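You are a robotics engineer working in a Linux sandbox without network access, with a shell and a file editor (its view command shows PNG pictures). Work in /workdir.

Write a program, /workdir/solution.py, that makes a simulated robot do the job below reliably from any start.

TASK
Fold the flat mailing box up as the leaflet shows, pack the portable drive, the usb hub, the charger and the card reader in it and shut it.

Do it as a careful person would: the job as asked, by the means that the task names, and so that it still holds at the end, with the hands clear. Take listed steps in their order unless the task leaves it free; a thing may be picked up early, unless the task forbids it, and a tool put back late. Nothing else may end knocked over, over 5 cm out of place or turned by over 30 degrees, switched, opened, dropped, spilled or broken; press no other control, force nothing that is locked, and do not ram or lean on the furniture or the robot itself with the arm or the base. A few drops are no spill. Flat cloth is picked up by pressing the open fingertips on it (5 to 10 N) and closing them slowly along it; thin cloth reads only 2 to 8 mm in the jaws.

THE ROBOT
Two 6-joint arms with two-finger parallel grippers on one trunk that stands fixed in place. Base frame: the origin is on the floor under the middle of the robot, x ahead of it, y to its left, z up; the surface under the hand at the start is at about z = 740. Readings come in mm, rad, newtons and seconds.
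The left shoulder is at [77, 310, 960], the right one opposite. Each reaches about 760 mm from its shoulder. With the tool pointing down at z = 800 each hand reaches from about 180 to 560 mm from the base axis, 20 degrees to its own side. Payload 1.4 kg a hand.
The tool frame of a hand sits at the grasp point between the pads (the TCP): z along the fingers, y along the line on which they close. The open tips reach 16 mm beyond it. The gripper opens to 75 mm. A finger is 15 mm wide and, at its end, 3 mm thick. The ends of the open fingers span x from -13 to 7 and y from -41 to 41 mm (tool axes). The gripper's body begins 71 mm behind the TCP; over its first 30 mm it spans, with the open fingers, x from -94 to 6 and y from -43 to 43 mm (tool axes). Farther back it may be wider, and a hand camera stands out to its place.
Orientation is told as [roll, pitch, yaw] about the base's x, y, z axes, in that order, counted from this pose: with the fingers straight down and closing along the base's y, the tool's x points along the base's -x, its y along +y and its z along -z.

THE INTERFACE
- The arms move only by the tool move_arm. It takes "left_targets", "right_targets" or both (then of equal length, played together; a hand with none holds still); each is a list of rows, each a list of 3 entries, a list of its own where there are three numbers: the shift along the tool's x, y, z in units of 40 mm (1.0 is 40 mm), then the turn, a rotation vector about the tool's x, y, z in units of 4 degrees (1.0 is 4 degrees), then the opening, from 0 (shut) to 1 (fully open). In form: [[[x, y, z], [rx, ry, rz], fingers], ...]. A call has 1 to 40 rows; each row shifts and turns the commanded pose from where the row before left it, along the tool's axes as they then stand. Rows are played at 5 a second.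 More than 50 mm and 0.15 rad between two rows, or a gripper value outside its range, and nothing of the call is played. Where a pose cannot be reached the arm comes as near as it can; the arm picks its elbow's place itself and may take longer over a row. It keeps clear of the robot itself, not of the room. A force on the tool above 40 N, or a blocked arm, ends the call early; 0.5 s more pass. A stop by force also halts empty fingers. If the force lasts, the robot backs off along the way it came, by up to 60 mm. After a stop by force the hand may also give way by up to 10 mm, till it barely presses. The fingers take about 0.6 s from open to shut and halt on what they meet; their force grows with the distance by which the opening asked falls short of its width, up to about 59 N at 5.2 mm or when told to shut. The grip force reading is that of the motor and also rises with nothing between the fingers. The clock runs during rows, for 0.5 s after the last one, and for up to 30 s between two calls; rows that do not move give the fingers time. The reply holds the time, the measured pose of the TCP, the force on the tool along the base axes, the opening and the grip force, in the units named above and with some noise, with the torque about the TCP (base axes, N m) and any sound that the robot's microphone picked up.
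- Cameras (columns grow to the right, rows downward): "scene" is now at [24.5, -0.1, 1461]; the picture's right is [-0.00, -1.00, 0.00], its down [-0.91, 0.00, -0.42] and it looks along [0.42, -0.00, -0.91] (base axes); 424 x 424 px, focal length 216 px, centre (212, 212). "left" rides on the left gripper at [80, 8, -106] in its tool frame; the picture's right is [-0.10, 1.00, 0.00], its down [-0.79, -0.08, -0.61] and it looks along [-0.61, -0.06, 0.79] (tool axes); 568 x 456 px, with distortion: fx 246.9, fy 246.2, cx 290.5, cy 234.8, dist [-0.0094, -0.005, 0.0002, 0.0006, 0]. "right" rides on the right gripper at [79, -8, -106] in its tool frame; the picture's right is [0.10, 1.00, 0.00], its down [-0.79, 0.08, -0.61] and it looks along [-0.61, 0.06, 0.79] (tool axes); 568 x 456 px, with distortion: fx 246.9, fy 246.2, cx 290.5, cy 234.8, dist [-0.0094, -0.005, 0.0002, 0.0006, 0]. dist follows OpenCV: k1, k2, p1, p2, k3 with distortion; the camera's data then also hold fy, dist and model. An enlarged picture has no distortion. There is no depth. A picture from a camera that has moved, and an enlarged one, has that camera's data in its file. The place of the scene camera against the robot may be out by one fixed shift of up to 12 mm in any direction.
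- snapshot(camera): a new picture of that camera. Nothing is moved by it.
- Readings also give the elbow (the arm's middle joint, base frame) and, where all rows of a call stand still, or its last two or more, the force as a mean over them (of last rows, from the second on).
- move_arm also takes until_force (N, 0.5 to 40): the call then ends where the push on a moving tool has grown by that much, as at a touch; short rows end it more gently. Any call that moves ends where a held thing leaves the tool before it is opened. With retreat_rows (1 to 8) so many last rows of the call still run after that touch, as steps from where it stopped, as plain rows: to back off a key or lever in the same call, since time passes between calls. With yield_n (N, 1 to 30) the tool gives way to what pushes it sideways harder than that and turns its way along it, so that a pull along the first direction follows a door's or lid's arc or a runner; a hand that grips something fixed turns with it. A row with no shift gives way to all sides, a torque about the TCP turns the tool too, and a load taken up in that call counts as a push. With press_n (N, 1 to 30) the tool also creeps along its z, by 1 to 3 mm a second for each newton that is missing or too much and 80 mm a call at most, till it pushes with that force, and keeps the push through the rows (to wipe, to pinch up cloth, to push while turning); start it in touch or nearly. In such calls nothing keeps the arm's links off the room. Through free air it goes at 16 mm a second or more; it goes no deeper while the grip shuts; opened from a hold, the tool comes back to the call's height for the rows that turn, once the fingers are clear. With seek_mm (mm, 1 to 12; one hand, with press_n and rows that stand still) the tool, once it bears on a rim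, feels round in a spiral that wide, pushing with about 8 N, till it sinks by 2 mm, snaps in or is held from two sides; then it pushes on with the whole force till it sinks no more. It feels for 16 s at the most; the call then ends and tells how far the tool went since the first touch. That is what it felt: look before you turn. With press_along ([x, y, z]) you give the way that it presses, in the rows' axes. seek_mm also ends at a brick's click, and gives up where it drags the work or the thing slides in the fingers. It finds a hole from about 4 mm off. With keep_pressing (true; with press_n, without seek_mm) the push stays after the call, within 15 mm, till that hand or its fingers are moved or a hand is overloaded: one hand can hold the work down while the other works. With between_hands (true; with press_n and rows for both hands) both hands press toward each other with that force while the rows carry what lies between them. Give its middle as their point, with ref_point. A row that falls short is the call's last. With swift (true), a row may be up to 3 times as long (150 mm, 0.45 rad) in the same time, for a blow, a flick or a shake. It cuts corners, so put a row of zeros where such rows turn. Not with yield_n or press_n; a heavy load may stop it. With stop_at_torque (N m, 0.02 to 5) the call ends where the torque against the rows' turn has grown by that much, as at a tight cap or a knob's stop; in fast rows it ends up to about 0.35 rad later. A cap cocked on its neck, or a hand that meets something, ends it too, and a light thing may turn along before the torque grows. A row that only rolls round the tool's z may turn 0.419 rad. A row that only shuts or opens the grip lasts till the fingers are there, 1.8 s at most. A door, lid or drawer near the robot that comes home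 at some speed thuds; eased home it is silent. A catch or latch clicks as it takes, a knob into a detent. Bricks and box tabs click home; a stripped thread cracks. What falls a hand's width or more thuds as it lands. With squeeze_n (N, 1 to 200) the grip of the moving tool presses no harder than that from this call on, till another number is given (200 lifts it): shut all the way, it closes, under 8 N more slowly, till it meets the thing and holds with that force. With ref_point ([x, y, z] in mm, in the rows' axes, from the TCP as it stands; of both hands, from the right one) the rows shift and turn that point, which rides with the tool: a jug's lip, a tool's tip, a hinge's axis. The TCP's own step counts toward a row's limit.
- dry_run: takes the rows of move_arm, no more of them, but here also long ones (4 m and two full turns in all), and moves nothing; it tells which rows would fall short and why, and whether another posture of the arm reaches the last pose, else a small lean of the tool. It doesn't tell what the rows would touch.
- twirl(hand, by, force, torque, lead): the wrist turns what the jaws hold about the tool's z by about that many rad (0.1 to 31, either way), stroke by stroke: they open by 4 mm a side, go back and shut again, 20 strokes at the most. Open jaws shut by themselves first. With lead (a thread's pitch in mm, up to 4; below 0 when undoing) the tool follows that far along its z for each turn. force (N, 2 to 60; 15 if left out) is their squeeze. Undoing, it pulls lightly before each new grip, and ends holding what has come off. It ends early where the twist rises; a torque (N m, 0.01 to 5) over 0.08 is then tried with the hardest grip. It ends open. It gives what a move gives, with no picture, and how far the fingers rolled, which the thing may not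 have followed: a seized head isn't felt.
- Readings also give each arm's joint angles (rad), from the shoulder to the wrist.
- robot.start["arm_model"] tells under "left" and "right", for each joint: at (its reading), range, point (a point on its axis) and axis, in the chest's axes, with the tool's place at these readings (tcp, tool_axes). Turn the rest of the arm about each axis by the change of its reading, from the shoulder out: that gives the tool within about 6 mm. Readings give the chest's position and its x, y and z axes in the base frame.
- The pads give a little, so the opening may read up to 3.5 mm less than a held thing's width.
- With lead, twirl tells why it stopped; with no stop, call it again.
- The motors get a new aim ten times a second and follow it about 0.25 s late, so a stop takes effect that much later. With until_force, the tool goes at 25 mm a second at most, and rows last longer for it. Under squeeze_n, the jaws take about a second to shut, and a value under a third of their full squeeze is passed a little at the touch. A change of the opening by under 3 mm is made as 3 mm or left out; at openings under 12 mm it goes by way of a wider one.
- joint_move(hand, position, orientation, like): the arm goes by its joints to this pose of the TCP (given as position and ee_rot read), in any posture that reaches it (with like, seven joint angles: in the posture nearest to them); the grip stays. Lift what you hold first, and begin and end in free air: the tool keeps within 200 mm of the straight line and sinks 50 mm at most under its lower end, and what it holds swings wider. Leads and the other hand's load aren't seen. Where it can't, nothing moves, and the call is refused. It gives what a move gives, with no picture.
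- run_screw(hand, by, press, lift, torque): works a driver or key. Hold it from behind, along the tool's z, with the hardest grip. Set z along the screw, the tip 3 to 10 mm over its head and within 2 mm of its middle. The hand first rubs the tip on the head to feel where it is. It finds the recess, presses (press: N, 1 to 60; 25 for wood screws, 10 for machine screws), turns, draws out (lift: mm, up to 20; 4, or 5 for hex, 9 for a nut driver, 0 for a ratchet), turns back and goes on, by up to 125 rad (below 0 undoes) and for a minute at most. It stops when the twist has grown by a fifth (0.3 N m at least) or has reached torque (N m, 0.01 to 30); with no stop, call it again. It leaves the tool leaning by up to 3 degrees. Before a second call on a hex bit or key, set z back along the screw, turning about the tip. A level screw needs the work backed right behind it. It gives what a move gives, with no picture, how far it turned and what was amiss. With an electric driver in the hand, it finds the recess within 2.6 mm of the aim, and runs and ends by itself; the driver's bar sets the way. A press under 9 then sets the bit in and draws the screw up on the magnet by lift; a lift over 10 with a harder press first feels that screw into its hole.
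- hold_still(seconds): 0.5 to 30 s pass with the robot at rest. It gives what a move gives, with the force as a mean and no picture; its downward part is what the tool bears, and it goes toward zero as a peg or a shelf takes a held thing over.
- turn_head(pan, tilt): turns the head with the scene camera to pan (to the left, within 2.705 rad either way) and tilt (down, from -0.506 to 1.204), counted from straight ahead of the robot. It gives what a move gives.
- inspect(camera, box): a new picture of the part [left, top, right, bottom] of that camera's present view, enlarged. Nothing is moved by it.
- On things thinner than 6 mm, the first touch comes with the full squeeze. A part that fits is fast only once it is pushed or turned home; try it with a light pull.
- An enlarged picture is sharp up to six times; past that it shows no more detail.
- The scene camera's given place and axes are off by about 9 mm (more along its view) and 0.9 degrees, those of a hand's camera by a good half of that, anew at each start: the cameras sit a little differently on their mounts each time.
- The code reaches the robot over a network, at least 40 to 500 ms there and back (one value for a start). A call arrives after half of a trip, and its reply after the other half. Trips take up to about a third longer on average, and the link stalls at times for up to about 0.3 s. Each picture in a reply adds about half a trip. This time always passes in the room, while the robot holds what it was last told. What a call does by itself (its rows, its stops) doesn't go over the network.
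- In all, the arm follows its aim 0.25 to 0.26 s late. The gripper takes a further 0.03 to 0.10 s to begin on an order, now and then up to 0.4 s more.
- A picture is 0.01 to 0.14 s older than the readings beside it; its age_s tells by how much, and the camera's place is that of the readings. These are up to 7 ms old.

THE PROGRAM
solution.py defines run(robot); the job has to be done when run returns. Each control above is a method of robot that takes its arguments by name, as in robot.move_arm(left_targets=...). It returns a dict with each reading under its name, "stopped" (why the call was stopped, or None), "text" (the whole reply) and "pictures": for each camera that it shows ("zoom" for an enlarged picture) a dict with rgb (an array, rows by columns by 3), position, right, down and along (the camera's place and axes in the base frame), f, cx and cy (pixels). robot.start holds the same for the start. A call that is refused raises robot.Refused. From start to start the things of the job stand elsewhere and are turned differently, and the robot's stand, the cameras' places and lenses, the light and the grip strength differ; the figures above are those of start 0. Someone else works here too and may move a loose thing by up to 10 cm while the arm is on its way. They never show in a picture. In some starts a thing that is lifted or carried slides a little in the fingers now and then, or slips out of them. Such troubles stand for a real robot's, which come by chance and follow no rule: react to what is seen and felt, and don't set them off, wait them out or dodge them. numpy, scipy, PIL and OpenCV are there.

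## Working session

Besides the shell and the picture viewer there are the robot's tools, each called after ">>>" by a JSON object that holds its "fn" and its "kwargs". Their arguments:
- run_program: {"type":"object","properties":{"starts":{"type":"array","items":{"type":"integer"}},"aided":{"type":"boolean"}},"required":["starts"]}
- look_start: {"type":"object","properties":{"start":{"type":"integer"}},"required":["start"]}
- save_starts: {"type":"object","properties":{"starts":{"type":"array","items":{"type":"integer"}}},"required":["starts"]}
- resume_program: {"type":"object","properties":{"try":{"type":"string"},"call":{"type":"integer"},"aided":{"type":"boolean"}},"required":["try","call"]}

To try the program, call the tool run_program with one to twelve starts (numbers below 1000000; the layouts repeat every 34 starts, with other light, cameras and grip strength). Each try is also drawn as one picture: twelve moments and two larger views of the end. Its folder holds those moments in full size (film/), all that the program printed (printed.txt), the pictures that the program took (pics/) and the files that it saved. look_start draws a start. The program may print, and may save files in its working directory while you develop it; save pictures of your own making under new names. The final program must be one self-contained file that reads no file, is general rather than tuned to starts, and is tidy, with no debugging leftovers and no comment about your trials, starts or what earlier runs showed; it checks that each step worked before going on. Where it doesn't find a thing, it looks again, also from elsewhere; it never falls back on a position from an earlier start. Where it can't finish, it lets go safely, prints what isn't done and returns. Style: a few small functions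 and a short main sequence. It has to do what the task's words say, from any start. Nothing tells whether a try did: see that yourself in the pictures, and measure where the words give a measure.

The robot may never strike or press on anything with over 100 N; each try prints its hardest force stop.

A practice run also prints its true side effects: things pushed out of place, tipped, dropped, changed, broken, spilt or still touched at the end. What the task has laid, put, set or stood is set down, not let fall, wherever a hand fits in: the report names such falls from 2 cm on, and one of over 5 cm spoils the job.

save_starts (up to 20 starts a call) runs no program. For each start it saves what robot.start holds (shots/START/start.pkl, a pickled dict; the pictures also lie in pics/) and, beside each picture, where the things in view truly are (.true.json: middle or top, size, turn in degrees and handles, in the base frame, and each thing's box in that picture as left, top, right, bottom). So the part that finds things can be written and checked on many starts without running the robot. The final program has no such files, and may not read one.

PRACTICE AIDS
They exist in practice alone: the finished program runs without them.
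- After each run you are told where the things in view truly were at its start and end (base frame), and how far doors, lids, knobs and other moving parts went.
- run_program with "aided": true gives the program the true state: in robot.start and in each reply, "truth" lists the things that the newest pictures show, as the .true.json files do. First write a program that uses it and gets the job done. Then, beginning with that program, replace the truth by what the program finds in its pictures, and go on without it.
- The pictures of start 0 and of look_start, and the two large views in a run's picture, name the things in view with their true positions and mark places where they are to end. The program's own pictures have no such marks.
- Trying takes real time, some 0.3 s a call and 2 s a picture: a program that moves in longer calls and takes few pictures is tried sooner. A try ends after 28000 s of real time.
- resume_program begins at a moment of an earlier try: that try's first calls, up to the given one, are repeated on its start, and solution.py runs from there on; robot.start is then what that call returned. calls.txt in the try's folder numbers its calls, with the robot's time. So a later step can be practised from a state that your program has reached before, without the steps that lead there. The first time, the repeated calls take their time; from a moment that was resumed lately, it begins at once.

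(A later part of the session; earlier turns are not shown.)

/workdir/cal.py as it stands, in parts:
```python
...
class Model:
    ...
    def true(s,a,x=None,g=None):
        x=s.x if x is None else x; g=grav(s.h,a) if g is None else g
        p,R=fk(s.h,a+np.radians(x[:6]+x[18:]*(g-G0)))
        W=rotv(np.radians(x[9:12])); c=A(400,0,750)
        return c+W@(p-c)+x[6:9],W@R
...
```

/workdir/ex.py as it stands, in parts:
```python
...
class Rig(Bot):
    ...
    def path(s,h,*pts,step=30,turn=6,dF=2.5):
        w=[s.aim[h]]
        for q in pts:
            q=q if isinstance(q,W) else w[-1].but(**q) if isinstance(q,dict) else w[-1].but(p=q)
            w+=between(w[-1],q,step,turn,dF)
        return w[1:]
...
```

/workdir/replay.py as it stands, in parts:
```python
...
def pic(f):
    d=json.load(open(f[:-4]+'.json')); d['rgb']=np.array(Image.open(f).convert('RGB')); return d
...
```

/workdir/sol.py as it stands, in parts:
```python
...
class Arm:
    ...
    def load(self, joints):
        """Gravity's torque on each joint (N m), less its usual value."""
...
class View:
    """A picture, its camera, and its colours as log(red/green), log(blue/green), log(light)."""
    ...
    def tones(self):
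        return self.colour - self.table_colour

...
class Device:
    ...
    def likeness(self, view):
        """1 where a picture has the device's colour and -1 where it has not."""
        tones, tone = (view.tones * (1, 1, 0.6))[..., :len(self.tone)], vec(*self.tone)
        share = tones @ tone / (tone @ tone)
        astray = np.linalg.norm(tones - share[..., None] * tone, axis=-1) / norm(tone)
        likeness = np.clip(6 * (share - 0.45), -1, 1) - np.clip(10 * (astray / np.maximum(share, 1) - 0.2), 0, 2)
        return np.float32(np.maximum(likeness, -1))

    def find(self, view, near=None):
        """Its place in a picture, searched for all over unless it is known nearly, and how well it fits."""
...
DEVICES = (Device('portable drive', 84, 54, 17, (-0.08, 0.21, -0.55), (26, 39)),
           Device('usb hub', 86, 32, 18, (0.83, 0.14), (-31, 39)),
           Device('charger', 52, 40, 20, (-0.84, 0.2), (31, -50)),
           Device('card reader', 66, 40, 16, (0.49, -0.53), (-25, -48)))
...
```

```bash
cd /workdir; cat src/f_hold.py src/h_items.py
```

```text
# ------------------------------------------------------------------------------------ holding the box

SIDE_WALL = 101.6
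RIM = 46.3


def leaning(side, lean, pitch, turn=0):
    """Axes of a hand that leans out to its own side, for a box that is turned by -turn."""
    return rot(UP, turn) @ tool(side * lean, pitch)


def reach_over(rig, side, point, force, lean, pitch, turn=0):
    """Bring the shut fingers over a point, tilted otherwise if need be; give the aim that presses on it."""
    tilts = [leaning(side, *tilt, turn) for more in range(0, 21, 2)
             for tilt in ((lean + more, pitch - more), (lean, pitch + more))]
    corners = [TIP + np.clip(-10 * axes[2], -1, 1) * [7, 2.5, 0] for axes in tilts]
    aim = rig.first_reachable(side, [Aim(point, axes, 0, -force * UP, at) for axes, at in zip(tilts, corners)])
    rig.swing({side: aim.but(p=(*aim.p[:2], 64), F=NO_FORCE)})
    return aim


def hold_down(rig, side, *how):
    aim = reach_over(rig, side, *how)
    rig.move(side, aim.but(p=aim.p + 9 * UP, F=NO_FORCE))
    rig.move(side, aim.but(F=NO_FORCE), aim, step=10, force_step=4)


def lift_off(rig, side):
    rig.move(side, dict(F=NO_FORCE), vec(*rig.aim(side).p[:2], 80), force_step=5)


def raised(rig, side, aim, height):
    """An aim lifted by a height; where the wrist does not bend so far, the fingers tilt away from the robot."""
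    above, across = aim.shifted(height * UP), rot(UP, -rig.box.place[2]) @ V
    tilted = (above.but(R=rot(across, -tilt) @ aim.R) for tilt in (0, 4, 8, 12))
    return next((option for option in tilted if rig.can(side, option)), above)


def come_down(rig, side, aim, height=50):
    rig.swing({side: raised(rig, side, aim, height)})
    rig.move(side, aim, slack=13)


def touch_table(rig, side, aim, slide):
    """Set the shut fingers on the table and draw them a little along it; tell the height felt."""
    come_down(rig, side, aim.shifted(10 * UP), 60)
    rig.move(side, aim.p + 6 * UP, aim.p, dict(F=-4 * UP), aim.p + slide, step=2.5, force_step=1.4)
    return rig.tip(side)[2]


def wall_axes(side, angle):
    """The way up a side wall, and the way square to it into the box."""
    c, s = cos_sin(angle)
    return vec(0, side * c, s), vec(0, -side * s, c)


def side_grip(side, u=0, angle=84, height=22, pitch=-8):
    point = vec(u, side * SIDE_WALL, CARD / 2) + height * wall_axes(side, angle)[0]
    return Aim(point, leaning(side, 90 - angle, pitch), 38)


FRONT_GRIP = Aim((-68, -15, 28), tool(-24, yaw=90), 34)


def grip_wall(rig, side, aim, force=0):
    come_down(rig, side, aim)
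    rig.move(side, dict(g=0))
    if not 1 < rig.opening(side) < 12:
        raise Trouble('the fingers missed the wall')
    rig.move(side, dict(F=-force * UP))


def release_wall(rig, side):
    loose = rig.aim(side).but(g=30, F=NO_FORCE)
    rig.move(side, dict(F=NO_FORCE), *[loose] * 3, raised(rig, side, loose, 55))


def way_between(places):
    """Places of the box in small steps."""
    counts = [int(max(norm((b - a)[:2]) / 12, abs(b - a)[2] / 4.5)) + 2 for a, b in zip(places, places[1:])]
    return np.concatenate([np.linspace(a, b, n)[1:] for a, b, n in zip(places, places[1:], counts)])


def slide_box(rig, *goals):
    """Take the box by a wall that stands and slide it over the table."""
    way = way_between([rig.box.place, *map(np.array, goals)])
    grips = [(RIGHT, FRONT_GRIP)] if is_rolled(rig.box) else []
    grips += [(side, side_grip(side, u)) for u in (0, -30, 30) for side in HANDS if side_is_up(rig.box, side)]
    for side, grip in grips:
        if rig.can(side, grip, grip.shifted(50 * UP)) and all(rig.arms[side].can(grip.out_of(x)) for x in way):
            grip_wall(rig, side, grip)
            rig.play({side: rig.arms[side].commands([grip.but(g=0).out_of(place) for place in way])})
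            rig.box.place = way[-1]
            release_wall(rig, side)
            return
    raise Trouble('no hand can slide the box')


# ------------------------------------------------------------------------------------ packing

HOVER, OVER_DEVICES, OVER_WALL = 90, 27, 53
# How far a device in the box may reach to the front, the back and the sides.
WITHIN_WALLS, CLEAR_OF_FLAPS, WELL_CLEAR = (72, 73, 105), (57, 70, 91), (52, 62, 86)


def find_device(rig, device, view):
    """Look for a device in the scene camera's picture, then with each hand's camera."""
    place, score = device.find(view)
    if score > 0.3:
        close = rig.scene_view(placed(place, [(*corner, 0) for corner in rectangle(130, 130)]))
        close.table_colour = view.table_colour
        place, close_score = device.find(close, place)
        score = max(score, close_score)
    for side, x in itertools.product(HANDS, (280, 400)):
        if score < 0.5:
            rig.swing({side: Aim((x, 160 * side, TABLE + 140), tool(), 75).into(rig.box.place)})
            place, score = device.find(rig.hand_view(side))
            rig.park()
    if score < 0.5:
        raise GiveUp(f'finding the {device.name}')
    return place


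def widened(mask, margin):
    return cv2.dilate(np.uint8(mask), np.ones((2 * margin // CELL + 1,) * 2, np.uint8)) > 0


def hand_points(aim):
    balls = hand_balls(aim.g)
    return aim.p + (balls[:, :3] - aim.at) @ aim.R.T, balls[:, 3]


class Table:
    """Where the devices are, where the table is bare, and where other things stand on it."""

    def __init__(self, rig):
        view = rig.scene_view(table_corners())
        self.places = {device: find_device(rig, device, view) for device in DEVICES}
        shown = {device: from_above(view, view.cover([device.solid(place)], view.light.shape), 0, 0)
                 for device, place in self.places.items()}
        self.hidden = {device: widened(mask, 8) for device, mask in shown.items()}
        hue, blue, light = (cv2.blur(from_above(view, view.tones[..., k], 0, 9), (3, 3)) for k in range(3))
        self.bare = (abs(hue) < 0.05) & (abs(blue) < 0.055) & (light > -0.4)
        strange = ((blue > 0.13) | (blue < -0.45) | (hue > 0.4)) & (light < 2)
        self.clutter = np.float32(strange & ~widened(sum(shown.values()), 12))

    def lies_in(self, device, area):
        return np.any(area & device.mask(self.places[device]))

    def brushes(self, aim):
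        """How much of a hand comes down among the other things."""
        points, radii = hand_points(aim)
        depth = np.clip(1 - (points[:, 2] - radii - TABLE) / 92, 0, 1)
        return sample(self.clutter, (points - GRID[0, 0])[:, 1::-1] / CELL, 0) @ depth

    def spots(self, rig, device, area):
        """Handy bare places outside an area where a device has room however it is turned, the nearest first."""
        free = np.uint8((self.bare | self.hidden[device]) & ~widened(area, 4))
        room = CELL * cv2.distanceTransform(free, cv2.DIST_L2, 5) - np.hypot(device.length, device.width) / 2
        front = min(rig.box.place[0] - 100, *(place[0] for place in self.places.values()))
        handy = np.min([np.linalg.norm((GRID - arm.base)[..., :2], axis=-1) for arm in rig.arms.values()], 0) < 470
        points, place = GRID[::3, ::3][((room > 4) & handy & (GRID[..., 0] > front))[::3, ::3]], self.places[device]
        points = sorted(points, key=lambda point: norm((point - place)[:2]))
        return [vec(x, y, place[2] + turn) for x, y, _ in points[:150:3] for turn in (0, -40, 40, -80, 80)]


def is_inside(box, device, place, room=WITHIN_WALLS):
    u, v, _ = seen_from(box.place, device.solid(place)).T
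    return np.all(vec(-min(u), max(u), max(abs(v))) < room)


def slots(box, device, place):
    """Places across the box for a device that now lies at a place, its own slot first."""
    turn = (box.place[2] - place[2]) % 180 - 90
    shifts = sorted(itertools.product(range(-24, 25, 4), repeat=2), key=norm)
    goals = [vec(*placed(box.place, (*np.add(device.slot, shift), 0))[:2], place[2] + option)
             for shift in shifts for option in (turn, turn - np.copysign(180, turn))]
    return [goal for goal in goals if is_inside(box, device, goal, WELL_CLEAR)]


def carry_legs(box, device, start, goal):
    """Legs of (x, y, yaw, height) for a device: low all the way, but for where it crosses the box's wall."""
    stops = [(*start, 0), (*start, OVER_DEVICES), (*goal, OVER_DEVICES), (*goal, 0)]
    if is_inside(box, device, start):
        stops = np.add(stops, (0, 0, 0, CARD))
    elif is_inside(box, device, goal):
        gate = (*placed(box.place, np.copysign(170, seen_from(box.place, start)[1]) * V)[:2], goal[2])
        stops[2:] = (*gate, OVER_DEVICES), (*gate, OVER_WALL), (*goal, OVER_WALL), (*goal, CARD)
    stops = np.array(stops)
    counts = [int(max(norm((b - a)[:2]) / 22, abs(b - a)[2] / 5.9, abs(b - a)[3] / 12)) + 2
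              for a, b in zip(stops, stops[1:])]
    return [np.linspace(a, b, count) for a, b, count in zip(stops, stops[1:], counts)]


def holding(grip, place, height=0):
    return grip.shifted(height * UP).out_of(place)


class Move:
    """Plans and makes one move of a device, with the hand and the device clear of the box and the others."""

    def __init__(self, rig, table, device, tries=0, box=None):
        self.rig, self.table, self.device, self.tries, self.box = rig, table, device, tries, box or rig.box
        self.start, walls = table.places[device], self.box.points()
        self.in_box = is_inside(self.box, device, self.start)
        others = [other.points(place) for other, place in table.places.items() if other != device]
        self.obstacles = cKDTree(np.concatenate([walls[walls[:, 2] > TABLE + 6], *others]))

    def hand_fits(self, side, aim):
        points, radii = hand_points(aim)
        return (self.rig.arms[side].can(aim, 0.08) and min(points[:, 2] - radii) > TABLE
                and min(self.obstacles.query(points)[0] - radii) > 0)

    def can_come_down(self, side, grip, place):
        return all(self.hand_fits(side, holding(grip, place, height)) for height in (0, 30, 60, HOVER))

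    def clears_body(self, side, first, *aims):
        """Whether a hand keeps off the robot's body as it comes down to the first aim and goes on to the others."""
        return self.rig.clears_body(side, [first.but(g=75).shifted(HOVER * UP), first.shifted(45 * UP), first, *aims])

    def device_fits(self, stop):
        return self.obstacles.query(self.device.points(stop) + stop[3] * UP)[0].min() > 4.5

    def grips(self):
        """Hands and aims in the device's frame for taking it, the most upright and the least hemmed in first."""
        def cost(side, grip):
            return (np.arccos(-grip.R[2, 2]) * 6 + abs(grip.p[0]) / 6 + self.table.brushes(grip.out_of(self.start))
                    + norm((self.start - self.rig.arms[side].base)[:2]) / 50)

        opening = min(self.device.width + (12 if self.in_box else 22), 75)
        options = [(side, Aim((along, 0, 4 + abs(pitch) / 8), tool(0, pitch, turn), opening, at=(-3, 0, 16)))
                   for side in HANDS for turn in (0, 180) for pitch in range(-30, 31, 10) for along in (0, -12, 12)]
        options = sorted((option for option in options if self.can_come_down(*option, self.start)),
                         key=lambda option: cost(*option))
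        return [(side, grip) for side, grip in options[:14] if self.clears_body(side, holding(grip, self.start))]

    def plan(self, goals):
        """A hand, a grip and the first of the goals that the device can be carried to, or None."""
        grips = self.grips()
        for goal in goals if grips else ():
            legs = carry_legs(self.box, self.device, self.start, goal)
            stops = np.concatenate(legs[1:])[::-1]
            turns = [leg[k] for leg in legs for k in (0, len(leg) // 2)] + [stops[0], (*goal, HOVER)]
            for side, grip in grips if all(map(self.device_fits, stops[:-2])) else ():
                held = grip.but(g=self.device.width + 5)
                if (self.table.brushes(holding(held, goal)) < 1 and self.hand_fits(side, holding(held, goal, HOVER))
                        and all(self.hand_fits(side, holding(held, stop, stop[3])) for stop in stops)
                        and self.clears_body(side, *[holding(held, stop, stop[3]) for stop in turns])):
                    return side, grip, goal
        return None

    def hover(self, side, grip):
        self.rig.park(-side)
        self.rig.swing({side: holding(grip.but(g=75), self.start, HOVER).into(self.box.place)})

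    def look_closely(self, side, grip):
        """Check with the hand's camera that the device is still at its place, and tell that place more exactly.

        After two tries the scene camera's word is taken for it.
        """
        self.hover(side, grip)
        seen, score = self.device.find(self.rig.hand_view(side), self.start)
        if score > 0.4 and norm((seen - self.start)[:2]) < 15 and abs(seen[2] - self.start[2]) < 25:
            return seen
        if self.tries < 2:
            raise Trouble('it is not where it was')
        return self.start

    def carry(self, side, grip, goal):
        """Take the device to a goal and set it down; if something is in the way, it goes back to where it lay."""
        def aims(stops, opening=0):
            return [holding(grip.but(g=opening), stop, stop[3]).into(self.box.place) for stop in stops]

        rig, legs, way_back = self.rig, carry_legs(self.box, self.device, self.start, goal), []
        self.hover(side, grip)
        rig.move(side, *aims([(*self.start, 60), (*self.start, 30)], grip.g))
        rig.move(side, *aims(legs[0][:1], grip.g), step=10, slack=8)
        rig.move(side, dict(g=0))
        if abs(rig.opening(side) - self.device.width) > 6 and abs(rig.opening(side) - self.device.height) > 3:
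            raise Trouble('the fingers missed it')
        for leg in legs:
            rig.move(side, *aims(leg[1:]), slack=99)
            way_back = [*leg[::-1], *way_back]
            if norm(rig.aim(side).p - rig.tip(side)) > 9:
                rig.move(side, *aims(way_back))
                break
        rig.move(side, dict(F=-2 * UP))
        rig.move(side, *[dict(g=rig.opening(side) + 7)] * 3, dict(F=NO_FORCE))
        rig.move(side, rig.aim(side).p + HOVER * UP, step=18)

    def handier_place(self, side, area):
        """A place that the device can be slid to over bare table, out of an area and easier to take it from."""
        device, start = self.device, self.start
        free, handy = self.table.bare | self.table.hidden[device], vec(380, 240 * side, start[2])
        shifts = [rot(UP, angle) @ U * length for angle in range(0, 360, 15) for length in (30, 60, 90, 120)]
        goals = [start + shift for shift in shifts if np.sum(device.mask(start, start + shift) & ~free) < 8]
        crowded = 3 * area + widened(self.table.clutter, 28)
        return min(goals, key=lambda place: norm(place - handy) + np.sum(device.mask(place) * crowded), default=start)

    def ways_to_draw(self, goal, sides):
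        """Yield hands, with their aims in the device's frame for touching it and for pulling it to a goal.

        It is pressed behind its middle, so that it does not tip; fingers that slant much hook its far edge.
        """
        start, device = self.start, self.device
        way = seen_from(start, frame(goal)[0]) / max(norm((goal - start)[:2]), 1)
        edge = 1 / max(*abs(way[:2]) / (device.length / 2, device.width / 2), 0.01)
        holds = [*[(pitch, 7, 0, 8) for pitch in (0, -15, 15, -30, 30)], (-40, 7, 0, 7),
                 (-46, edge + 6, 6, 4), (-53, edge + 6, 6, 4), (-46, 9, 0, 6.3), (-46, 2, 0, 6.3)]
        for side, (pitch, behind, below, force), turn in itertools.product(sides, holds, (0, 45, -45, 90, -90)):
            x, y, _ = start - self.rig.arms[side].base
            axes = tool(0, pitch, np.degrees(np.arctan2(y, x)) - start[2] + turn)
            touch = Aim((device.height - below) * UP - behind * way, axes, at=(np.clip(-pitch, -7, 7), 0, 16))
            pull = touch.but(F=force * (0.54 * way - UP))
            aims = [holding(aim, place) for aim, place in ((touch, start), (pull, start), (pull, goal), (touch, goal))]
            if (self.can_come_down(side, touch, start) and self.can_come_down(side, touch, goal)
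                    and self.rig.arms[side].can(aims[1], 0.03) and self.clears_body(side, *aims)):
                yield side, touch, pull

    def draw(self, area):
        """Press on the device and slide it: in the box to its slot, else to a handier place."""
        rig, device, start = self.rig, self.device, self.start
        side = LEFT if start[1] > self.box.place[1] else RIGHT
        goal = vec(*slots(self.box, device, start)[0][:2], start[2]) if self.in_box else self.handier_place(side, area)
        ways = list(itertools.islice(self.ways_to_draw(goal, (side, -side)), self.tries // 2 + 1))
        if not ways:
            raise Trouble('no hand reaches it')
        side, touch, pull = ways[-1]
        self.look_closely(side, touch)
        first, last = holding(touch, start).into(self.box.place), holding(pull, goal).into(self.box.place)
        rig.move(side, *[first.shifted(height * UP) for height in (60, 40, 20, 10)])
        rig.move(side, first, dict(F=last.F * UP), step=5)
        rig.move(side, dict(F=last.F), last, step=10, slack=50)
        rig.move(side, dict(F=-3 * UP), dict(F=NO_FORCE), last.p + HOVER * UP)

    def make(self, goals, area=False):
        """Carry the device to one of the goals; where that cannot be done, or keeps failing, draw it nearer."""
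        def act():
            plan = self.tries % 4 < 3 and self.plan(goals)
            if plan:
                self.start = self.look_closely(*plan[:2])
                plan = self.plan(goals)
            return self.carry(*plan) if plan else self.draw(area)

        attempt(self.rig, f'moving the {self.device.name}', act)


def work_area(rig, first, work):
    """Mask of the table that the box and the fingers need, from where the box is now to its work place."""
    box = rig.box
    parts = [(place, mirrored(BLANK)) for place in (box.place, *way_between([box.place, work]))]
    parts += [(work, rectangle(50, 70) + middle) for middle in ((183, -135), (-135, -125), (10, -147 * first))]
    if not side_is_up(box, first):
        parts += [(box.place, rectangle(50, 70) + (10, 147 * first))]
    return widened(sum(grid_mask(placed(place, [(u, v, 0) for u, v in outline])) for place, outline in parts), 4)


def choose_work(rig):
    """The side wall to begin with, and a work place in good reach that has few devices in its way."""
    table = Table(rig)
    first = min(HANDS, key=lambda side: norm(placed(rig.box.place, 147 * side * V) - rig.arms[side].base))

    def cost(work):
        area = work_area(rig, first, work)
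        blocked = sum(table.lies_in(device, area) for device in DEVICES)
        cluttered = np.sum(table.clutter * area * (GRID[..., 0] > 230)) / 50
        return blocked + cluttered + norm((work - rig.box.place)[:2]) / 200

    in_reach = [vec(x, y, 0) for x in (351, 371, 391) for y in range(-100, 26, 25) if x - y <= 451]
    return first, min(in_reach, key=cost)


def clear_way(rig, first, work):
    """Move aside the devices that lie in the way, and fetch those that could not be packed from where they lie."""
    tray = Box(work, TRAY | {'back': 38, ('back ear', LEFT): 90, ('back ear', RIGHT): 90})
    tries = dict.fromkeys(DEVICES, 0)

    def is_amiss(device):
        goals = slots(tray, device, table.places[device])[:2]
        return table.lies_in(device, area) or not Move(rig, table, device, box=tray).plan(goals)

    while True:
        table, area = Table(rig), work_area(rig, first, work)
        amiss = [device for device in DEVICES if tries[device] < 4 and is_amiss(device)]
        if not amiss:
            return
        device = min(amiss, key=tries.get)
        Move(rig, table, device, tries[device]).make(table.spots(rig, device, area), widened(area, 8))
        tries[device] += 1


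def pack(rig):
    """Put the devices in the box, till a picture shows them all inside and out of the flaps' way."""
    tries = dict.fromkeys(DEVICES, 0)
    while True:
        table = Table(rig)
        left = [device for device, place in table.places.items()
                if not is_inside(rig.box, device, place, CLEAR_OF_FLAPS if tries[device] < 5 else WITHIN_WALLS)]
        if not left:
            return
        device = min(left, key=lambda device: tries[device] // 3)
        if tries[device] == 9:
            raise GiveUp('packing the ' + ' and the '.join(device.name for device in left))
        Move(rig, table, device, tries[device]).make(slots(rig.box, device, table.places[device]))
        tries[device] += 1
```

```bash
cd /workdir; ls runs/120_start23/pics | tail -12; ls runs/120_start26/pics | tail -30; ls runs/120_start25/pics | tail; ls shots | tr '\n' ' '; tail -5 runs/120_start23/calls.txt | cut -c1-300; cat mont.py; cat replay.py
```

```text
742_zoom.json
742_zoom.png
751_zoom.json
751_zoom.png
785_zoom.json
785_zoom.png
820_zoom.json
820_zoom.png
855_zoom.json
855_zoom.png
890_zoom.json
890_zoom.png
141_right.json
141_right.png
144_right.json
144_right.png
147_right.json
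147_right.png
151_right.json
151_right.png
154_right.json
154_right.png
157_right.json
157_right.png
161_right.json
161_right.png
164_right.json
164_right.png
166_zoom.json
166_zoom.png
168_zoom.json
168_zoom.png
169_zoom.json
169_zoom.png
172_left.json
172_left.png
177_left.json
177_left.png
181_right.json
181_right.png
186_right.json
186_right.png
889_zoom.json
889_zoom.png
911_zoom.json
911_zoom.png
934_zoom.json
934_zoom.png
957_zoom.json
957_zoom.png
979_zoom.json
979_zoom.png
0 1 10 11 12 13 14 15 16 17 18 19 2 3 34 4 43 45 5 6 7 8 9 829 1328.2 s move_arm
830 1328.5 s inspect
831 1329.8 s joint_move
832 1330.9 s joint_move
833 1332.0 s move_arm
import sys, cv2, numpy as np
def mont(files, out, cols=3, size=None):
    ims=[cv2.imread(f) if isinstance(f,str) else f for f in files]
    if size: ims=[cv2.resize(i,(size,int(size*i.shape[0]/i.shape[1])),interpolation=cv2.INTER_AREA if size<i.shape[1] else cv2.INTER_CUBIC) for i in ims]
    h=max(i.shape[0] for i in ims); w=max(i.shape[1] for i in ims)
    rows=(len(ims)+cols-1)//cols
    M=np.zeros((rows*h,cols*w,3),np.uint8)
    for k,i in enumerate(ims):
        r,c=divmod(k,cols); M[r*h:r*h+i.shape[0],c*w:c*w+i.shape[1]]=i
        if isinstance(files[k],str):
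            cv2.putText(M,files[k].split('/')[-1][:-4],(c*w+2,r*h+12),cv2.FONT_HERSHEY_SIMPLEX,0.45,(0,255,255),1)
    cv2.imwrite(out,M)
if __name__=='__main__':
    out=sys.argv[1]; cols=int(sys.argv[2]); size=int(sys.argv[3])
    mont(sys.argv[4:],out,cols,size or None)
"""development only: rebuild the calibration of a plain run from its pictures"""
import sys,glob,json,pickle,re,copy
sys.path.insert(0,'/workdir')
import numpy as np, sol
from sol import *
from PIL import Image
def pic(f):
    d=json.load(open(f[:-4]+'.json')); d['rgb']=np.array(Image.open(f).convert('RGB')); return d
class Replay:
    Refused=RuntimeError
    def __init__(s,run):
        s.files=[f for f in sorted(glob.glob(f'/workdir/runs/{run}/pics/*.png')) if '000_' not in f]; s.k=0
        n=int(run.split('start')[1]); s.start=pickle.load(open(f'/workdir/shots/{n}/start.pkl','rb')); s.state=dict(s.start,text='',stopped=None)
    def turn_head(s,**k): return s.state
    def move_arm(s,**k): return s.state
    def hold_still(s,**k):
        f=s.files[s.k]; name=f[:-4].split('_')[-1]; arm=s.rig.arms[LEFT if name=='left' else RIGHT]
        at,looks=View(pic(f)).camera; axes=looks@arm.mount[1].T; p=at-axes@arm.mount[0]
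        s.state=dict(s.state); s.state[name+'_position']=p; s.state[name+'_ee_rot']=Rotation.from_matrix(axes@DOWN).as_euler('xyz'); return s.state
    def next(s,name):
        f=s.files[s.k]; s.k+=1; assert f.endswith(name+'.png'),(f,name); return {'pictures':{name:pic(f)}}
    def snapshot(s,camera): return s.next(camera)
    def inspect(s,camera,box): return s.next('zoom')
def rebuilt(run):
    r=Replay(run); rig=r.rig=Rig(r); calibrate(rig); return rig
def restore(rig,robot,run,place,folds):
    st=pickle.load(open(f'/workdir/tmp/cal_{run}.pkl','rb'))
    rig.robot,rig.reply,rig.arms,rig.scene_fix,rig.clicks=robot,robot.start,st['arms'],st['scene_fix'],0
    for arm in rig.arms.values():
        arm.take_up(robot.start,robot.start[arm.name+'_opening'])
        home=vec(250,390*arm.side,985)
    rig.scene=View(st['pic']); rig.scene.camera=st['cam']; rig.box=Box(place,folds)
if __name__=='__main__':
    for run in sys.argv[1:]:
        rig=rebuilt(run); print(run,rig.box.place,[np.round(a.errors[:9],1) for a in rig.arms.values()])
        pickle.dump(dict(arms=rig.arms,scene_fix=rig.scene_fix,pic=rig.scene.picture,cam=rig.scene.camera),open(f'/workdir/tmp/cal_{run}.pkl','wb'))
```

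```bash
cd /workdir; python3 mont.py tmp/m.png 3 600 runs/120_start26/pics/169_zoom.png runs/120_start26/pics/168_zoom.png runs/120_start26/pics/172_left.png runs/120_start26/pics/177_left.png runs/120_start23/pics/890_zoom.png runs/120_start25/pics/979_zoom.png; cat src/c_see.py
```

```text
# ------------------------------------------------------------------------------------ pictures

CARD_HUE = 0.105


class View:
    """A picture, its camera, and its colours as log(red/green), log(blue/green), log(light)."""

    def __init__(self, picture):
        self.picture = picture
        left, _, right = np.linalg.svd(vec(picture['right'], picture['down'], picture['along']).T)
        self.camera = vec(*picture['position']), left @ right
        rgb = cv2.GaussianBlur(picture['rgb'].astype(np.float32), (0, 0), 0.8) + 1
        self.light = rgb.mean(2)
        self.colour = np.log(np.dstack([rgb[..., 0] / rgb[..., 1], rgb[..., 2] / rgb[..., 1], self.light]))

    def pose_in(self, p, axes):
        return axes.T @ (self.camera[0] - p), axes.T @ self.camera[1]

    def project(self, points, camera=None):
        at, axes = camera or self.camera
        local, picture = (points - at) @ axes, self.picture
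        x, y = (local[..., k] / np.maximum(local[..., 2], 1) for k in (0, 1))
        if 'dist' in picture:
            k1, k2, p1, p2, k3 = picture['dist']
            r2 = np.minimum(x * x + y * y, 4)
            bulge = 1 + k1 * r2 + k2 * r2 ** 2 + k3 * r2 ** 3
            x, y = (x * bulge + 2 * p1 * x * y + p2 * (r2 + 2 * x * x),
                    y * bulge + p1 * (r2 + 2 * y * y) + 2 * p2 * x * y)
        return np.stack([picture['cx'] + picture['f'] * x - 0.5,
                         picture['cy'] + picture.get('fy', picture['f']) * y - 0.5], -1)

    @cached_property
    def table_colour(self):
        grid = np.stack(np.meshgrid(np.arange(270, 640, 6), np.arange(-280, 280, 6), [TABLE]), -1)
        pixels = self.project(grid.reshape(-1, 3))
        colours = np.stack([sample(self.colour[..., k], pixels) for k in range(3)], -1)
        if np.isnan(colours).mean() > 0.96:
            colours = self.colour[::6, ::6].reshape(-1, 3)
        colours = colours[colours[:, 2] > np.nanpercentile(colours[:, 2], 95) - 0.8]
        colours = colours[colours[:, 1] < np.percentile(colours[:, 1], 40) + 0.13]
        near = abs(colours[:, 0] - np.percentile(colours[:, 0], 20)) < 0.03
        return np.median(colours[near], 0).astype(np.float32)

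    @cached_property
    def tones(self):
        return self.colour - self.table_colour

    def cover(self, solids, shape, scale=1):
        """Mask of the pixels that convex solids (given by their corners) cover."""
        mask = np.zeros(shape, np.uint8)
        pixels = np.int32(np.round(((self.project(np.concatenate(solids)) + 0.5) * scale - 0.5) * 16))
        for corners in np.split(pixels, np.cumsum([len(solid) for solid in solids])[:-1]):
            cv2.fillConvexPoly(mask, cv2.convexHull(corners), 1, cv2.LINE_8, 4)
        return mask


def sample(image, pixels, outside=np.nan):
    return map_coordinates(image, [pixels[..., 1], pixels[..., 0]], order=1, cval=outside)


def masked_sum(image, mask):
    return cv2.mean(image, mask)[0] * cv2.countNonZero(mask)


def match(likeness, mask, ring=7):
    """How well a mask fits a map of likeness (1 for, -1 against), near its rim: 1 at best."""
    disc = np.ones((2 * ring + 1,) * 2, np.uint8)
    inner, outer = mask - cv2.erode(mask, disc), cv2.dilate(mask, disc) - mask
    return (cv2.mean(likeness, inner)[0] - cv2.mean(likeness, outer)[0]) / 2


CELL = 4
GRID = np.stack(np.meshgrid(np.arange(0, 950, CELL), np.arange(-550, 550, CELL), [TABLE], indexing='ij'), -1)[:, :, 0]


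def from_above(view, image, height=0, outside=-1):
    """An image of a view, laid out on the grid of the table."""
    return np.float32(sample(image, view.project(GRID + height * UP), outside))


def grid_mask(outline, origin=GRID[0, 0], shape=GRID.shape[:2]):
    corners = np.round((outline[:, :2] - origin[:2])[:, ::-1] / CELL * 16)
    return cv2.fillPoly(np.zeros(shape, np.uint8), [np.int32(corners)], 1, shift=4)


def stamp(outline, yaw):
    """Mask of a turned outline, with its origin in the middle."""
    half = int(np.linalg.norm(outline, axis=1).max() / CELL) + 7
    return grid_mask(outline @ rot(UP, yaw)[:2, :2].T, -CELL * vec(half, half), (2 * half + 1,) * 2)


def search_table(likeness, outline, yaws):
    """Yield the places on the grid where an outline fits a map of likeness, the best first."""
    scores, disc = [], np.ones((9, 9), np.uint8)
    for yaw in yaws:
        mask = stamp(outline, yaw)
        inner, outer = mask - cv2.erode(mask, disc), cv2.dilate(mask, disc) - mask
        pattern = np.float32((mask / mask.sum() + inner / inner.sum()) / 4 - outer / outer.sum() / 2)
        scores.append(cv2.filter2D(likeness, -1, pattern, borderType=cv2.BORDER_REPLICATE))
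    scores = np.array(scores)
    while True:
        turn, row, column = np.unravel_index(scores.argmax(), scores.shape)
        yield vec(*GRID[row, column, :2], yaws[turn])
        scores[:, np.linalg.norm(GRID - GRID[row, column], axis=-1) < 70] = -1


def card_map(view):
    """1 where a picture shows card, -1 where it shows table, 0 where it shows something else."""
    hue, blue, light = np.moveaxis(view.tones, -1, 0)
    plain = (light > -1.1) & (hue < 0.36) & (hue > -0.2) & ((blue < 0.1) | (light > -0.4) & (hue < 0.04))
    return np.float32(np.clip((hue / CARD_HUE - 0.5) * 3, -1, 1) * plain)


def dark_lines(view):
    """0 to 1: how much a pixel looks like the dark cut edge of corrugated card."""
    light = view.colour[..., 2]
    ridge = cv2.morphologyEx(light, cv2.MORPH_BLACKHAT, np.ones((7, 7), np.uint8))
    return np.clip(cv2.GaussianBlur(ridge, (0, 0), 1.0) / 0.3, 0, 1)


# ------------------------------------------------------------------------------------ the box

def mirrored(half):
    return half + [(u, -v) for u, v in reversed(half)]


def make_panels():
    """Name: (parent, a point of the crease, the way it points when flat, outline)."""
    panels = {
        'base': (None, (0, 0), U, mirrored([(71.6, 101.6), (-71.6, 101.6)])),
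        'front': ('base', (-71.6, 0), -U, mirrored([(-71.6, 102), (-116.6, 102)])),
        'top': ('front', (-116.6, 0), -U, mirrored([(-116.6, 98.5), (-123.3, 98.5)])),
        'inner': ('top', (-123.3, 0), -U, mirrored([(-123.3, 98.5), (-165.5, 96)])),
        'back': ('base', (71.6, 0), U, mirrored([(71.6, 101.5), (117, 101.5)])),
        'lid': ('back', (117, 0), U, mirrored([(117, 98), (251, 98)])),
        'tuck': ('lid', (251, 0), U, mirrored([(251, 92), (289, 82)]))}
    sided = {
        'side': ('base', (0, 101.6), V, [(-68.2, 101.6), (-68.2, 146.7), (68.2, 146.7), (68.2, 101.6)]),
        'front ear': ('side', (-68.2, 0), -U,
                      [(-68.2, 103.5), (-127.5, 103.5), (-127.5, 134), (-108, 145), (-68.2, 145)]),
        'back ear': ('side', (68.2, 0), U, [(68.2, 104), (122, 105), (122, 135), (104, 145), (68.2, 145)]),
        'wing': ('lid', (0, 97), V, [(123, 97), (124, 102), (129.5, 109.5), (139, 118), (152, 127),
                                     (165, 134.5), (231, 134.5), (245, 97)])}
    for side, (name, (parent, point, out, outline)) in itertools.product(HANDS, sided.items()):
        panels[name, side] = ((parent, side) if parent == 'side' else parent, (point[0], side * point[1]),
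                              out * [1, side, 1], [(u, side * v) for u, v in outline])
    return {name: (parent, vec(*point, CARD / 2), np.cross(out, UP),
                   np.array([(u, v, CARD / 2) for u, v in outline]))
            for name, (parent, point, out, outline) in panels.items()}


PANELS = make_panels()
FOLD_LIMITS = dict(front=92, top=95, inner=110, back=92, lid=95, tuck=105)
# The left half of the flat blank's outline.
BLANK = [(289, 0), (289, 82), (251, 91.5), (251, 98), (245, 98), (231, 134.5), (165, 134.5), (152, 127),
         (139, 118), (129.5, 109.5), (124, 102), (123, 98), (122, 105), (122, 135), (104, 145), (69, 145),
         (69, 146.7), (-69, 146.7), (-69, 145), (-108, 145), (-127.5, 134), (-127.5, 103.5), (-118, 102.5),
         (-118, 98.5), (-165, 96), (-165, 0)]
# Corners of the cut edges that show as dark lines on a panel that stands.
CUT_EDGES = {'side': (1, 2), 'front ear': (2, 3, 4), 'back ear': (2, 3, 4), 'wing': (2, 3, 4, 5, 6, 7)}


def blank_outline(place):
    """Points along the flat blank's upper edge, and the outward normals there."""
    points, normals = [], []
    for start, end in zip(np.array(BLANK[:-1]), np.array(BLANK[1:])):
        length = norm(end - start)
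        if length >= 9:
            along = (end - start) / length
            for s, side in itertools.product(np.linspace(2.5, length - 2.5, int(length / 4)), HANDS):
                u, v = start + along * s
                points.append((u, side * v, CARD))
                normals.append((along[1], -side * along[0], 0))
    return placed(place, points), np.array(normals) @ frame(place)[1].T


def along_line(corners, spacing):
    return np.concatenate([np.linspace(a, b, int(norm(b - a) / spacing) + 2)[:-1]
                           for a, b in zip(corners[:-1], corners[1:])])


class Box:
    """Where the box stands and how far each of its creases is folded."""

    def __init__(self, place, folds=None):
        self.place = vec(*place)
        self.folds = dict.fromkeys(PANELS, 0.0) | (folds or {})

    def poses(self):
        """For each panel, the turn and shift that take it from the flat blank to the base frame."""
        poses = {None: frame(self.place)[::-1]}
        for name, (parent, point, axis, _) in PANELS.items():
            turned, shift = poses[parent]
            folded = turned @ rot(axis, self.folds[name])
            poses[name] = folded, shift + (turned - folded) @ point
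        return poses

    def solids(self, poses=None):
        poses, half = poses or self.poses(), UP * CARD / 2
        return [np.r_[outline + half, outline - half] @ poses[name][0].T + poses[name][1]
                for name, (_, _, _, outline) in PANELS.items()]

    def points(self):
        """Points all over the panels."""
        sheets = [along_line(np.r_[solid, solid[:1]][:len(solid) // 2 + 1] * k + (1 - k) * solid.mean(0), 7)
                  for solid in self.solids() for k in np.linspace(0.1, 1, 7)]
        return np.concatenate(sheets)

    def cut_edges(self, view, poses, names):
        """Pixels along those cut edges of the side walls and the panels named that face the camera."""
        pixels = [np.zeros((0, 2))]
        for name, edge in EDGE_POINTS.items():
            turned, shift = poses[name]
            points = edge @ turned.T + shift
            sight = view.camera[0] - points[0]
            if (name in names or name[0] == 'side') and abs(turned[:, 1] @ sight) > 0.6 * norm(sight):
                pixels.append(view.project(points))
        return np.concatenate(pixels)

    def fit(self, view, unknown=(), moved=False):
        """Fit the place, and the folds named unknown, to a picture; tell how well it fits."""
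        cards, lines = cv2.resize(card_map(view), None, fx=2, fy=2), dark_lines(view)
        names = list(unknown)

        def score(numbers):
            if any(angle > FOLD_LIMITS.get(name, 130) for name, angle in zip(names, numbers[3:])):
                return -np.inf
            box = Box(numbers[:3], self.folds | dict(zip(names, numbers[3:])))
            poses = box.poses()
            outline = masked_sum(cards, view.cover(box.solids(poses), cards.shape, 2))
            return outline + 25 * sample(lines, box.cut_edges(view, poses, names), 0).sum()

        def refined(angles):
            steps, halvings = (vec(32, 32, 12), 4) if moved else (vec(8, 8, 3), 2)
            numbers = np.r_[climb(lambda place: score(np.r_[place, angles]), self.place, steps, halvings)[0], angles]
            for k, name in enumerate(names, 3):
                lowest = -48 if 'ear' in name[0] else 0
                tries = [np.r_[numbers[:k], angle, numbers[k + 1:]] for angle in range(lowest, 121, 4)]
                numbers = max([numbers] + tries, key=score)
            return climb(score, numbers, [2, 2, 0.8] + [4] * len(names), 3)[0]

        expected = vec(*(self.folds[name] for name in names))
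        sprung_back = [0.55 * expected] * ('lid' in names)
        numbers = max(map(refined, [expected, *sprung_back]), key=score)
        self.place = numbers[:3]
        self.folds.update(zip(names, numbers[3:]))
        return match(cards, view.cover(self.solids(), cards.shape, 2), 12)


EDGE_POINTS = {(name, side): along_line(PANELS[name, side][3][list(corners)], 3)
               for name, corners in CUT_EDGES.items() for side in HANDS}


# ------------------------------------------------------------------------------------ the devices

def rectangle(length, width):
    return np.array(mirrored([(length / 2, width / 2), (-length / 2, width / 2)]))


@dataclass(frozen=True)
class Device:
    """A thing to pack: its size, its colour against the table's, and its place in the box."""
    name: str
    length: float
    width: float
    height: float
    tone: tuple
    slot: tuple

    def outline(self):
        return rectangle(self.length, self.width)

    def solid(self, place):
        return placed(place, [(*corner, z) for z in (0, self.height) for corner in self.outline()])

    def mask(self, *places):
        """The cells of the table's grid that it covers at a place, or on the straight way between two."""
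        corners = np.concatenate([self.solid(place)[:4, :2] for place in places])
        return grid_mask(cv2.convexHull(np.float32(corners))[:, 0]) > 0

    def points(self, place):
        across = [np.linspace(-size / 2, size / 2, int(size / 6) + 2) for size in (self.length, self.width)]
        return placed(place, np.stack(np.meshgrid(*across, (2, 9, self.height)), -1).reshape(-1, 3))

    def likeness(self, view):
        """1 where a picture has the device's colour and -1 where it has not."""
        tones, tone = (view.tones * (1, 1, 0.6))[..., :len(self.tone)], vec(*self.tone)
        share = tones @ tone / (tone @ tone)
        astray = np.linalg.norm(tones - share[..., None] * tone, axis=-1) / norm(tone)
        likeness = np.clip(6 * (share - 0.45), -1, 1) - np.clip(10 * (astray / np.maximum(share, 1) - 0.2), 0, 2)
        return np.float32(np.maximum(likeness, -1))

    def find(self, view, near=None):
        """Its place in a picture, searched for all over unless it is known nearly, and how well it fits."""
        likeness = self.likeness(view)
        fine = cv2.resize(likeness, None, fx=2, fy=2)

        def mask(place):
            return view.cover([self.solid(place)], fine.shape, 2)

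        def fitted(start):
            place = climb(lambda place: masked_sum(fine, mask(place)), start, (4, 4, 6), 3)[0]
            pixels = view.project(self.solid(place))
            is_whole = np.all((pixels > 5) & (pixels < np.subtract(likeness.shape[::-1], 5)))
            return place, match(fine, mask(place), 10) * (is_whole or near is not None)

        if near is not None:
            return fitted(near)
        likely = search_table(from_above(view, likeness, self.height), self.outline(), range(0, 180, 15))
        return max(map(fitted, itertools.islice(likely, 3)), key=lambda found: found[1])


DEVICES = (Device('portable drive', 84, 54, 17, (-0.08, 0.21, -0.55), (26, 39)),
           Device('usb hub', 86, 32, 18, (0.83, 0.14), (-31, 39)),
           Device('charger', 52, 40, 20, (-0.84, 0.2), (31, -50)),
           Device('card reader', 66, 40, 16, (0.49, -0.53), (-25, -48)))
```

View /workdir/tmp/m.png

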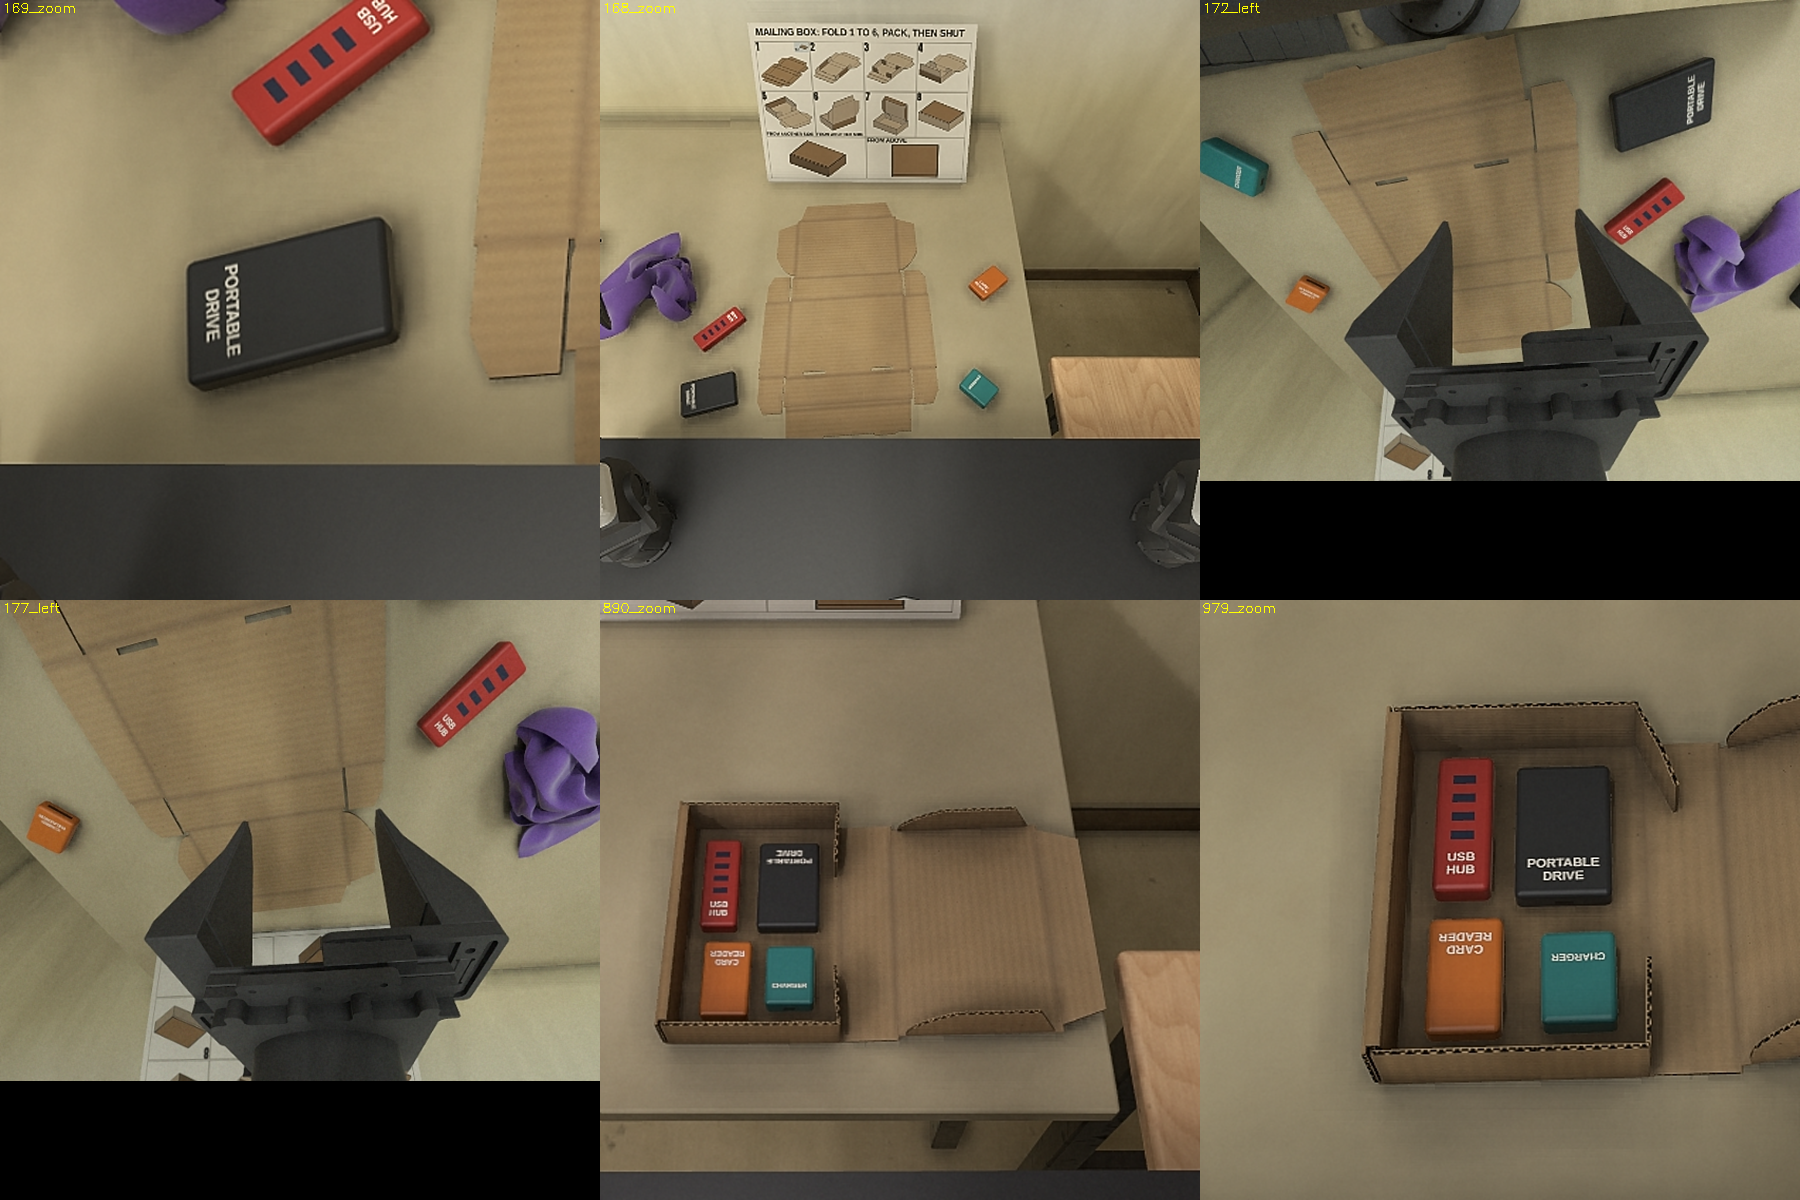

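>>> {"fn": "save_starts", "kwargs": {"starts": [20,21,22,23,24,25,26,27,28,29,30,31,32,33]}}

```text
shots/20: start.pkl, pics/000_scene.true.json, pics/000_right.true.json, pics/000_left.true.json
shots/21: start.pkl, pics/000_scene.true.json, pics/000_right.true.json, pics/000_left.true.json
shots/22: start.pkl, pics/000_scene.true.json, pics/000_right.true.json, pics/000_left.true.json
shots/23: start.pkl, pics/000_scene.true.json, pics/000_right.true.json, pics/000_left.true.json
shots/24: start.pkl, pics/000_scene.true.json, pics/000_right.true.json, pics/000_left.true.json
shots/25: start.pkl, pics/000_scene.true.json, pics/000_right.true.json, pics/000_left.true.json
shots/26: start.pkl, pics/000_scene.true.json, pics/000_right.true.json, pics/000_left.true.json
shots/27: start.pkl, pics/000_scene.true.json, pics/000_right.true.json, pics/000_left.true.json
shots/28: start.pkl, pics/000_scene.true.json, pics/000_right.true.json, pics/000_left.true.json
shots/29: start.pkl, pics/000_scene.true.json, pics/000_right.true.json, pics/000_left.true.json
shots/30: start.pkl, pics/000_scene.true.json, pics/000_right.true.json, pics/000_left.true.json
shots/31: start.pkl, pics/000_scene.true.json, pics/000_right.true.json, pics/000_left.true.json
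shots/32: start.pkl, pics/000_scene.true.json, pics/000_right.true.json, pics/000_left.true.json
shots/33: start.pkl, pics/000_scene.true.json, pics/000_right.true.json, pics/000_left.true.json
```

```bash
cd /workdir; cat > tmp/lay.py <<'E'
import json,glob
for n in range(34):
    rows=[]
    d=json.load(open(f'/workdir/shots/{n}/pics/000_scene.true.json'))
    if n==0: print(json.dumps(d)[:900])
    L=d if isinstance(d,list) else d.get('things',d)
    out={}
    for t in L:
        out[t['name']]=t
    def g(k):
        t=out.get(k); 
        return None if t is None else [round(x) for x in (t.get('middle') or t.get('top'))[:2]]+[round(t.get('turn',0))]
    print(n,'box',g('flat mailing box'),'bulb',g('air bulb'),'cloth',g('purple cloth'),'tester',g('supply tester'))
E
python3 tmp/lay.py
cat > tmp/t26.py <<'E'
import sys; sys.path.insert(0,'/workdir')
from replay import *
for f,px in (('169_zoom',(0.5,0.5)),('168_zoom',(0.19,0.66)),('172_left',(0.75,0.22))):
    v=View(pic(f'/workdir/runs/120_start26/pics/{f}.png')); h,w=v.light.shape
    x,y=int(px[0]*w),int(px[1]*h)
    print(f,v.table_colour,v.tones[y-3:y+4,x-3:x+4].mean((0,1)),v.picture['rgb'][y,x], DEVICES[0].likeness(v)[y,x], DEVICES[0].find(v))
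E
python3 tmp/t26.py
```

```text
{"time_s": 0.0, "things": [{"name": "flat mailing box", "centre": [350.0, -32.0, 741.0], "size": [203.0, 143.0, 3.0], "yaw": -90.0, "tilt": 0, "foot_top_z": [740.0, 743.0], "box": [192, 191, 249, 226]}, {"name": "portable drive", "centre": [295.0, 263.0, 748.0], "size": [54.0, 84.0, 17.0], "yaw": -107.0, "tilt": 0, "foot_top_z": [740.0, 757.0], "box": [126, 209, 150, 235]}, {"name": "flat mailing box inside", "top": [352.0, -32.0, 743.0], "size": [176.0, 106.0], "yaw": -90.0}, {"name": "usb hub", "centre": [529.0, 177.0, 749.0], "size": [32.0, 86.0, 18.0], "yaw": -27.0, "tilt": 0, "foot_top_z": [740.0, 758.0], "box": [156, 160, 178, 175]}, {"name": "charger", "centre": [278.0, -281.0, 750.0], "size": [40.0, 52.0, 20.0], "yaw": 28.0, "tilt": 0, "foot_top_z": [740.0, 760.0], "box": [282, 217, 301, 233]}, {"name": "card reader", "centre": [498.0, -258.0, 748.0], "size": [40.0, 66.0, 16.0], 
169_zoom [ 0.08732729 -0.26356563  5.0236754 ] [-0.06955642  0.20356053 -1.0558956 ] [52 52 49] 1.0 (array([244., 299.,  99.]), np.float64(0.18878718967354807))
168_zoom [ 0.08925002 -0.28176677  4.9759007 ] [-0.07709994  0.2145794  -0.99822295] [55 55 52] 1.0 (array([239., 298., 105.]), np.float64(0.47979414396688513))
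172_left [ 0.05526267 -0.25401637  4.8809714 ] [-0.0821679   0.21926638 -0.98201394] [46 47 45] 1.0 (array([257.5 , 309.  , 101.25]), np.float64(0.47716191590369605))Traceback (most recent call last):
  File "/workdir/tmp/lay.py", line 13, in <module>
    print(n,'box',g('flat mailing box'),'bulb',g('air bulb'),'cloth',g('purple cloth'),'tester',g('supply tester'))
                  ~^^^^^^^^^^^^^^^^^^^^
  File "/workdir/tmp/lay.py", line 12, in g
    return None if t is None else [round(x) for x in (t.get('middle') or t.get('top'))[:2]]+[round(t.get('turn',0))]
                                                     ~~~~~~~~~~~~~~~~~~~~~~~~~~~~~~~~~^^^^
TypeError: 'NoneType' object is not subscriptable
```

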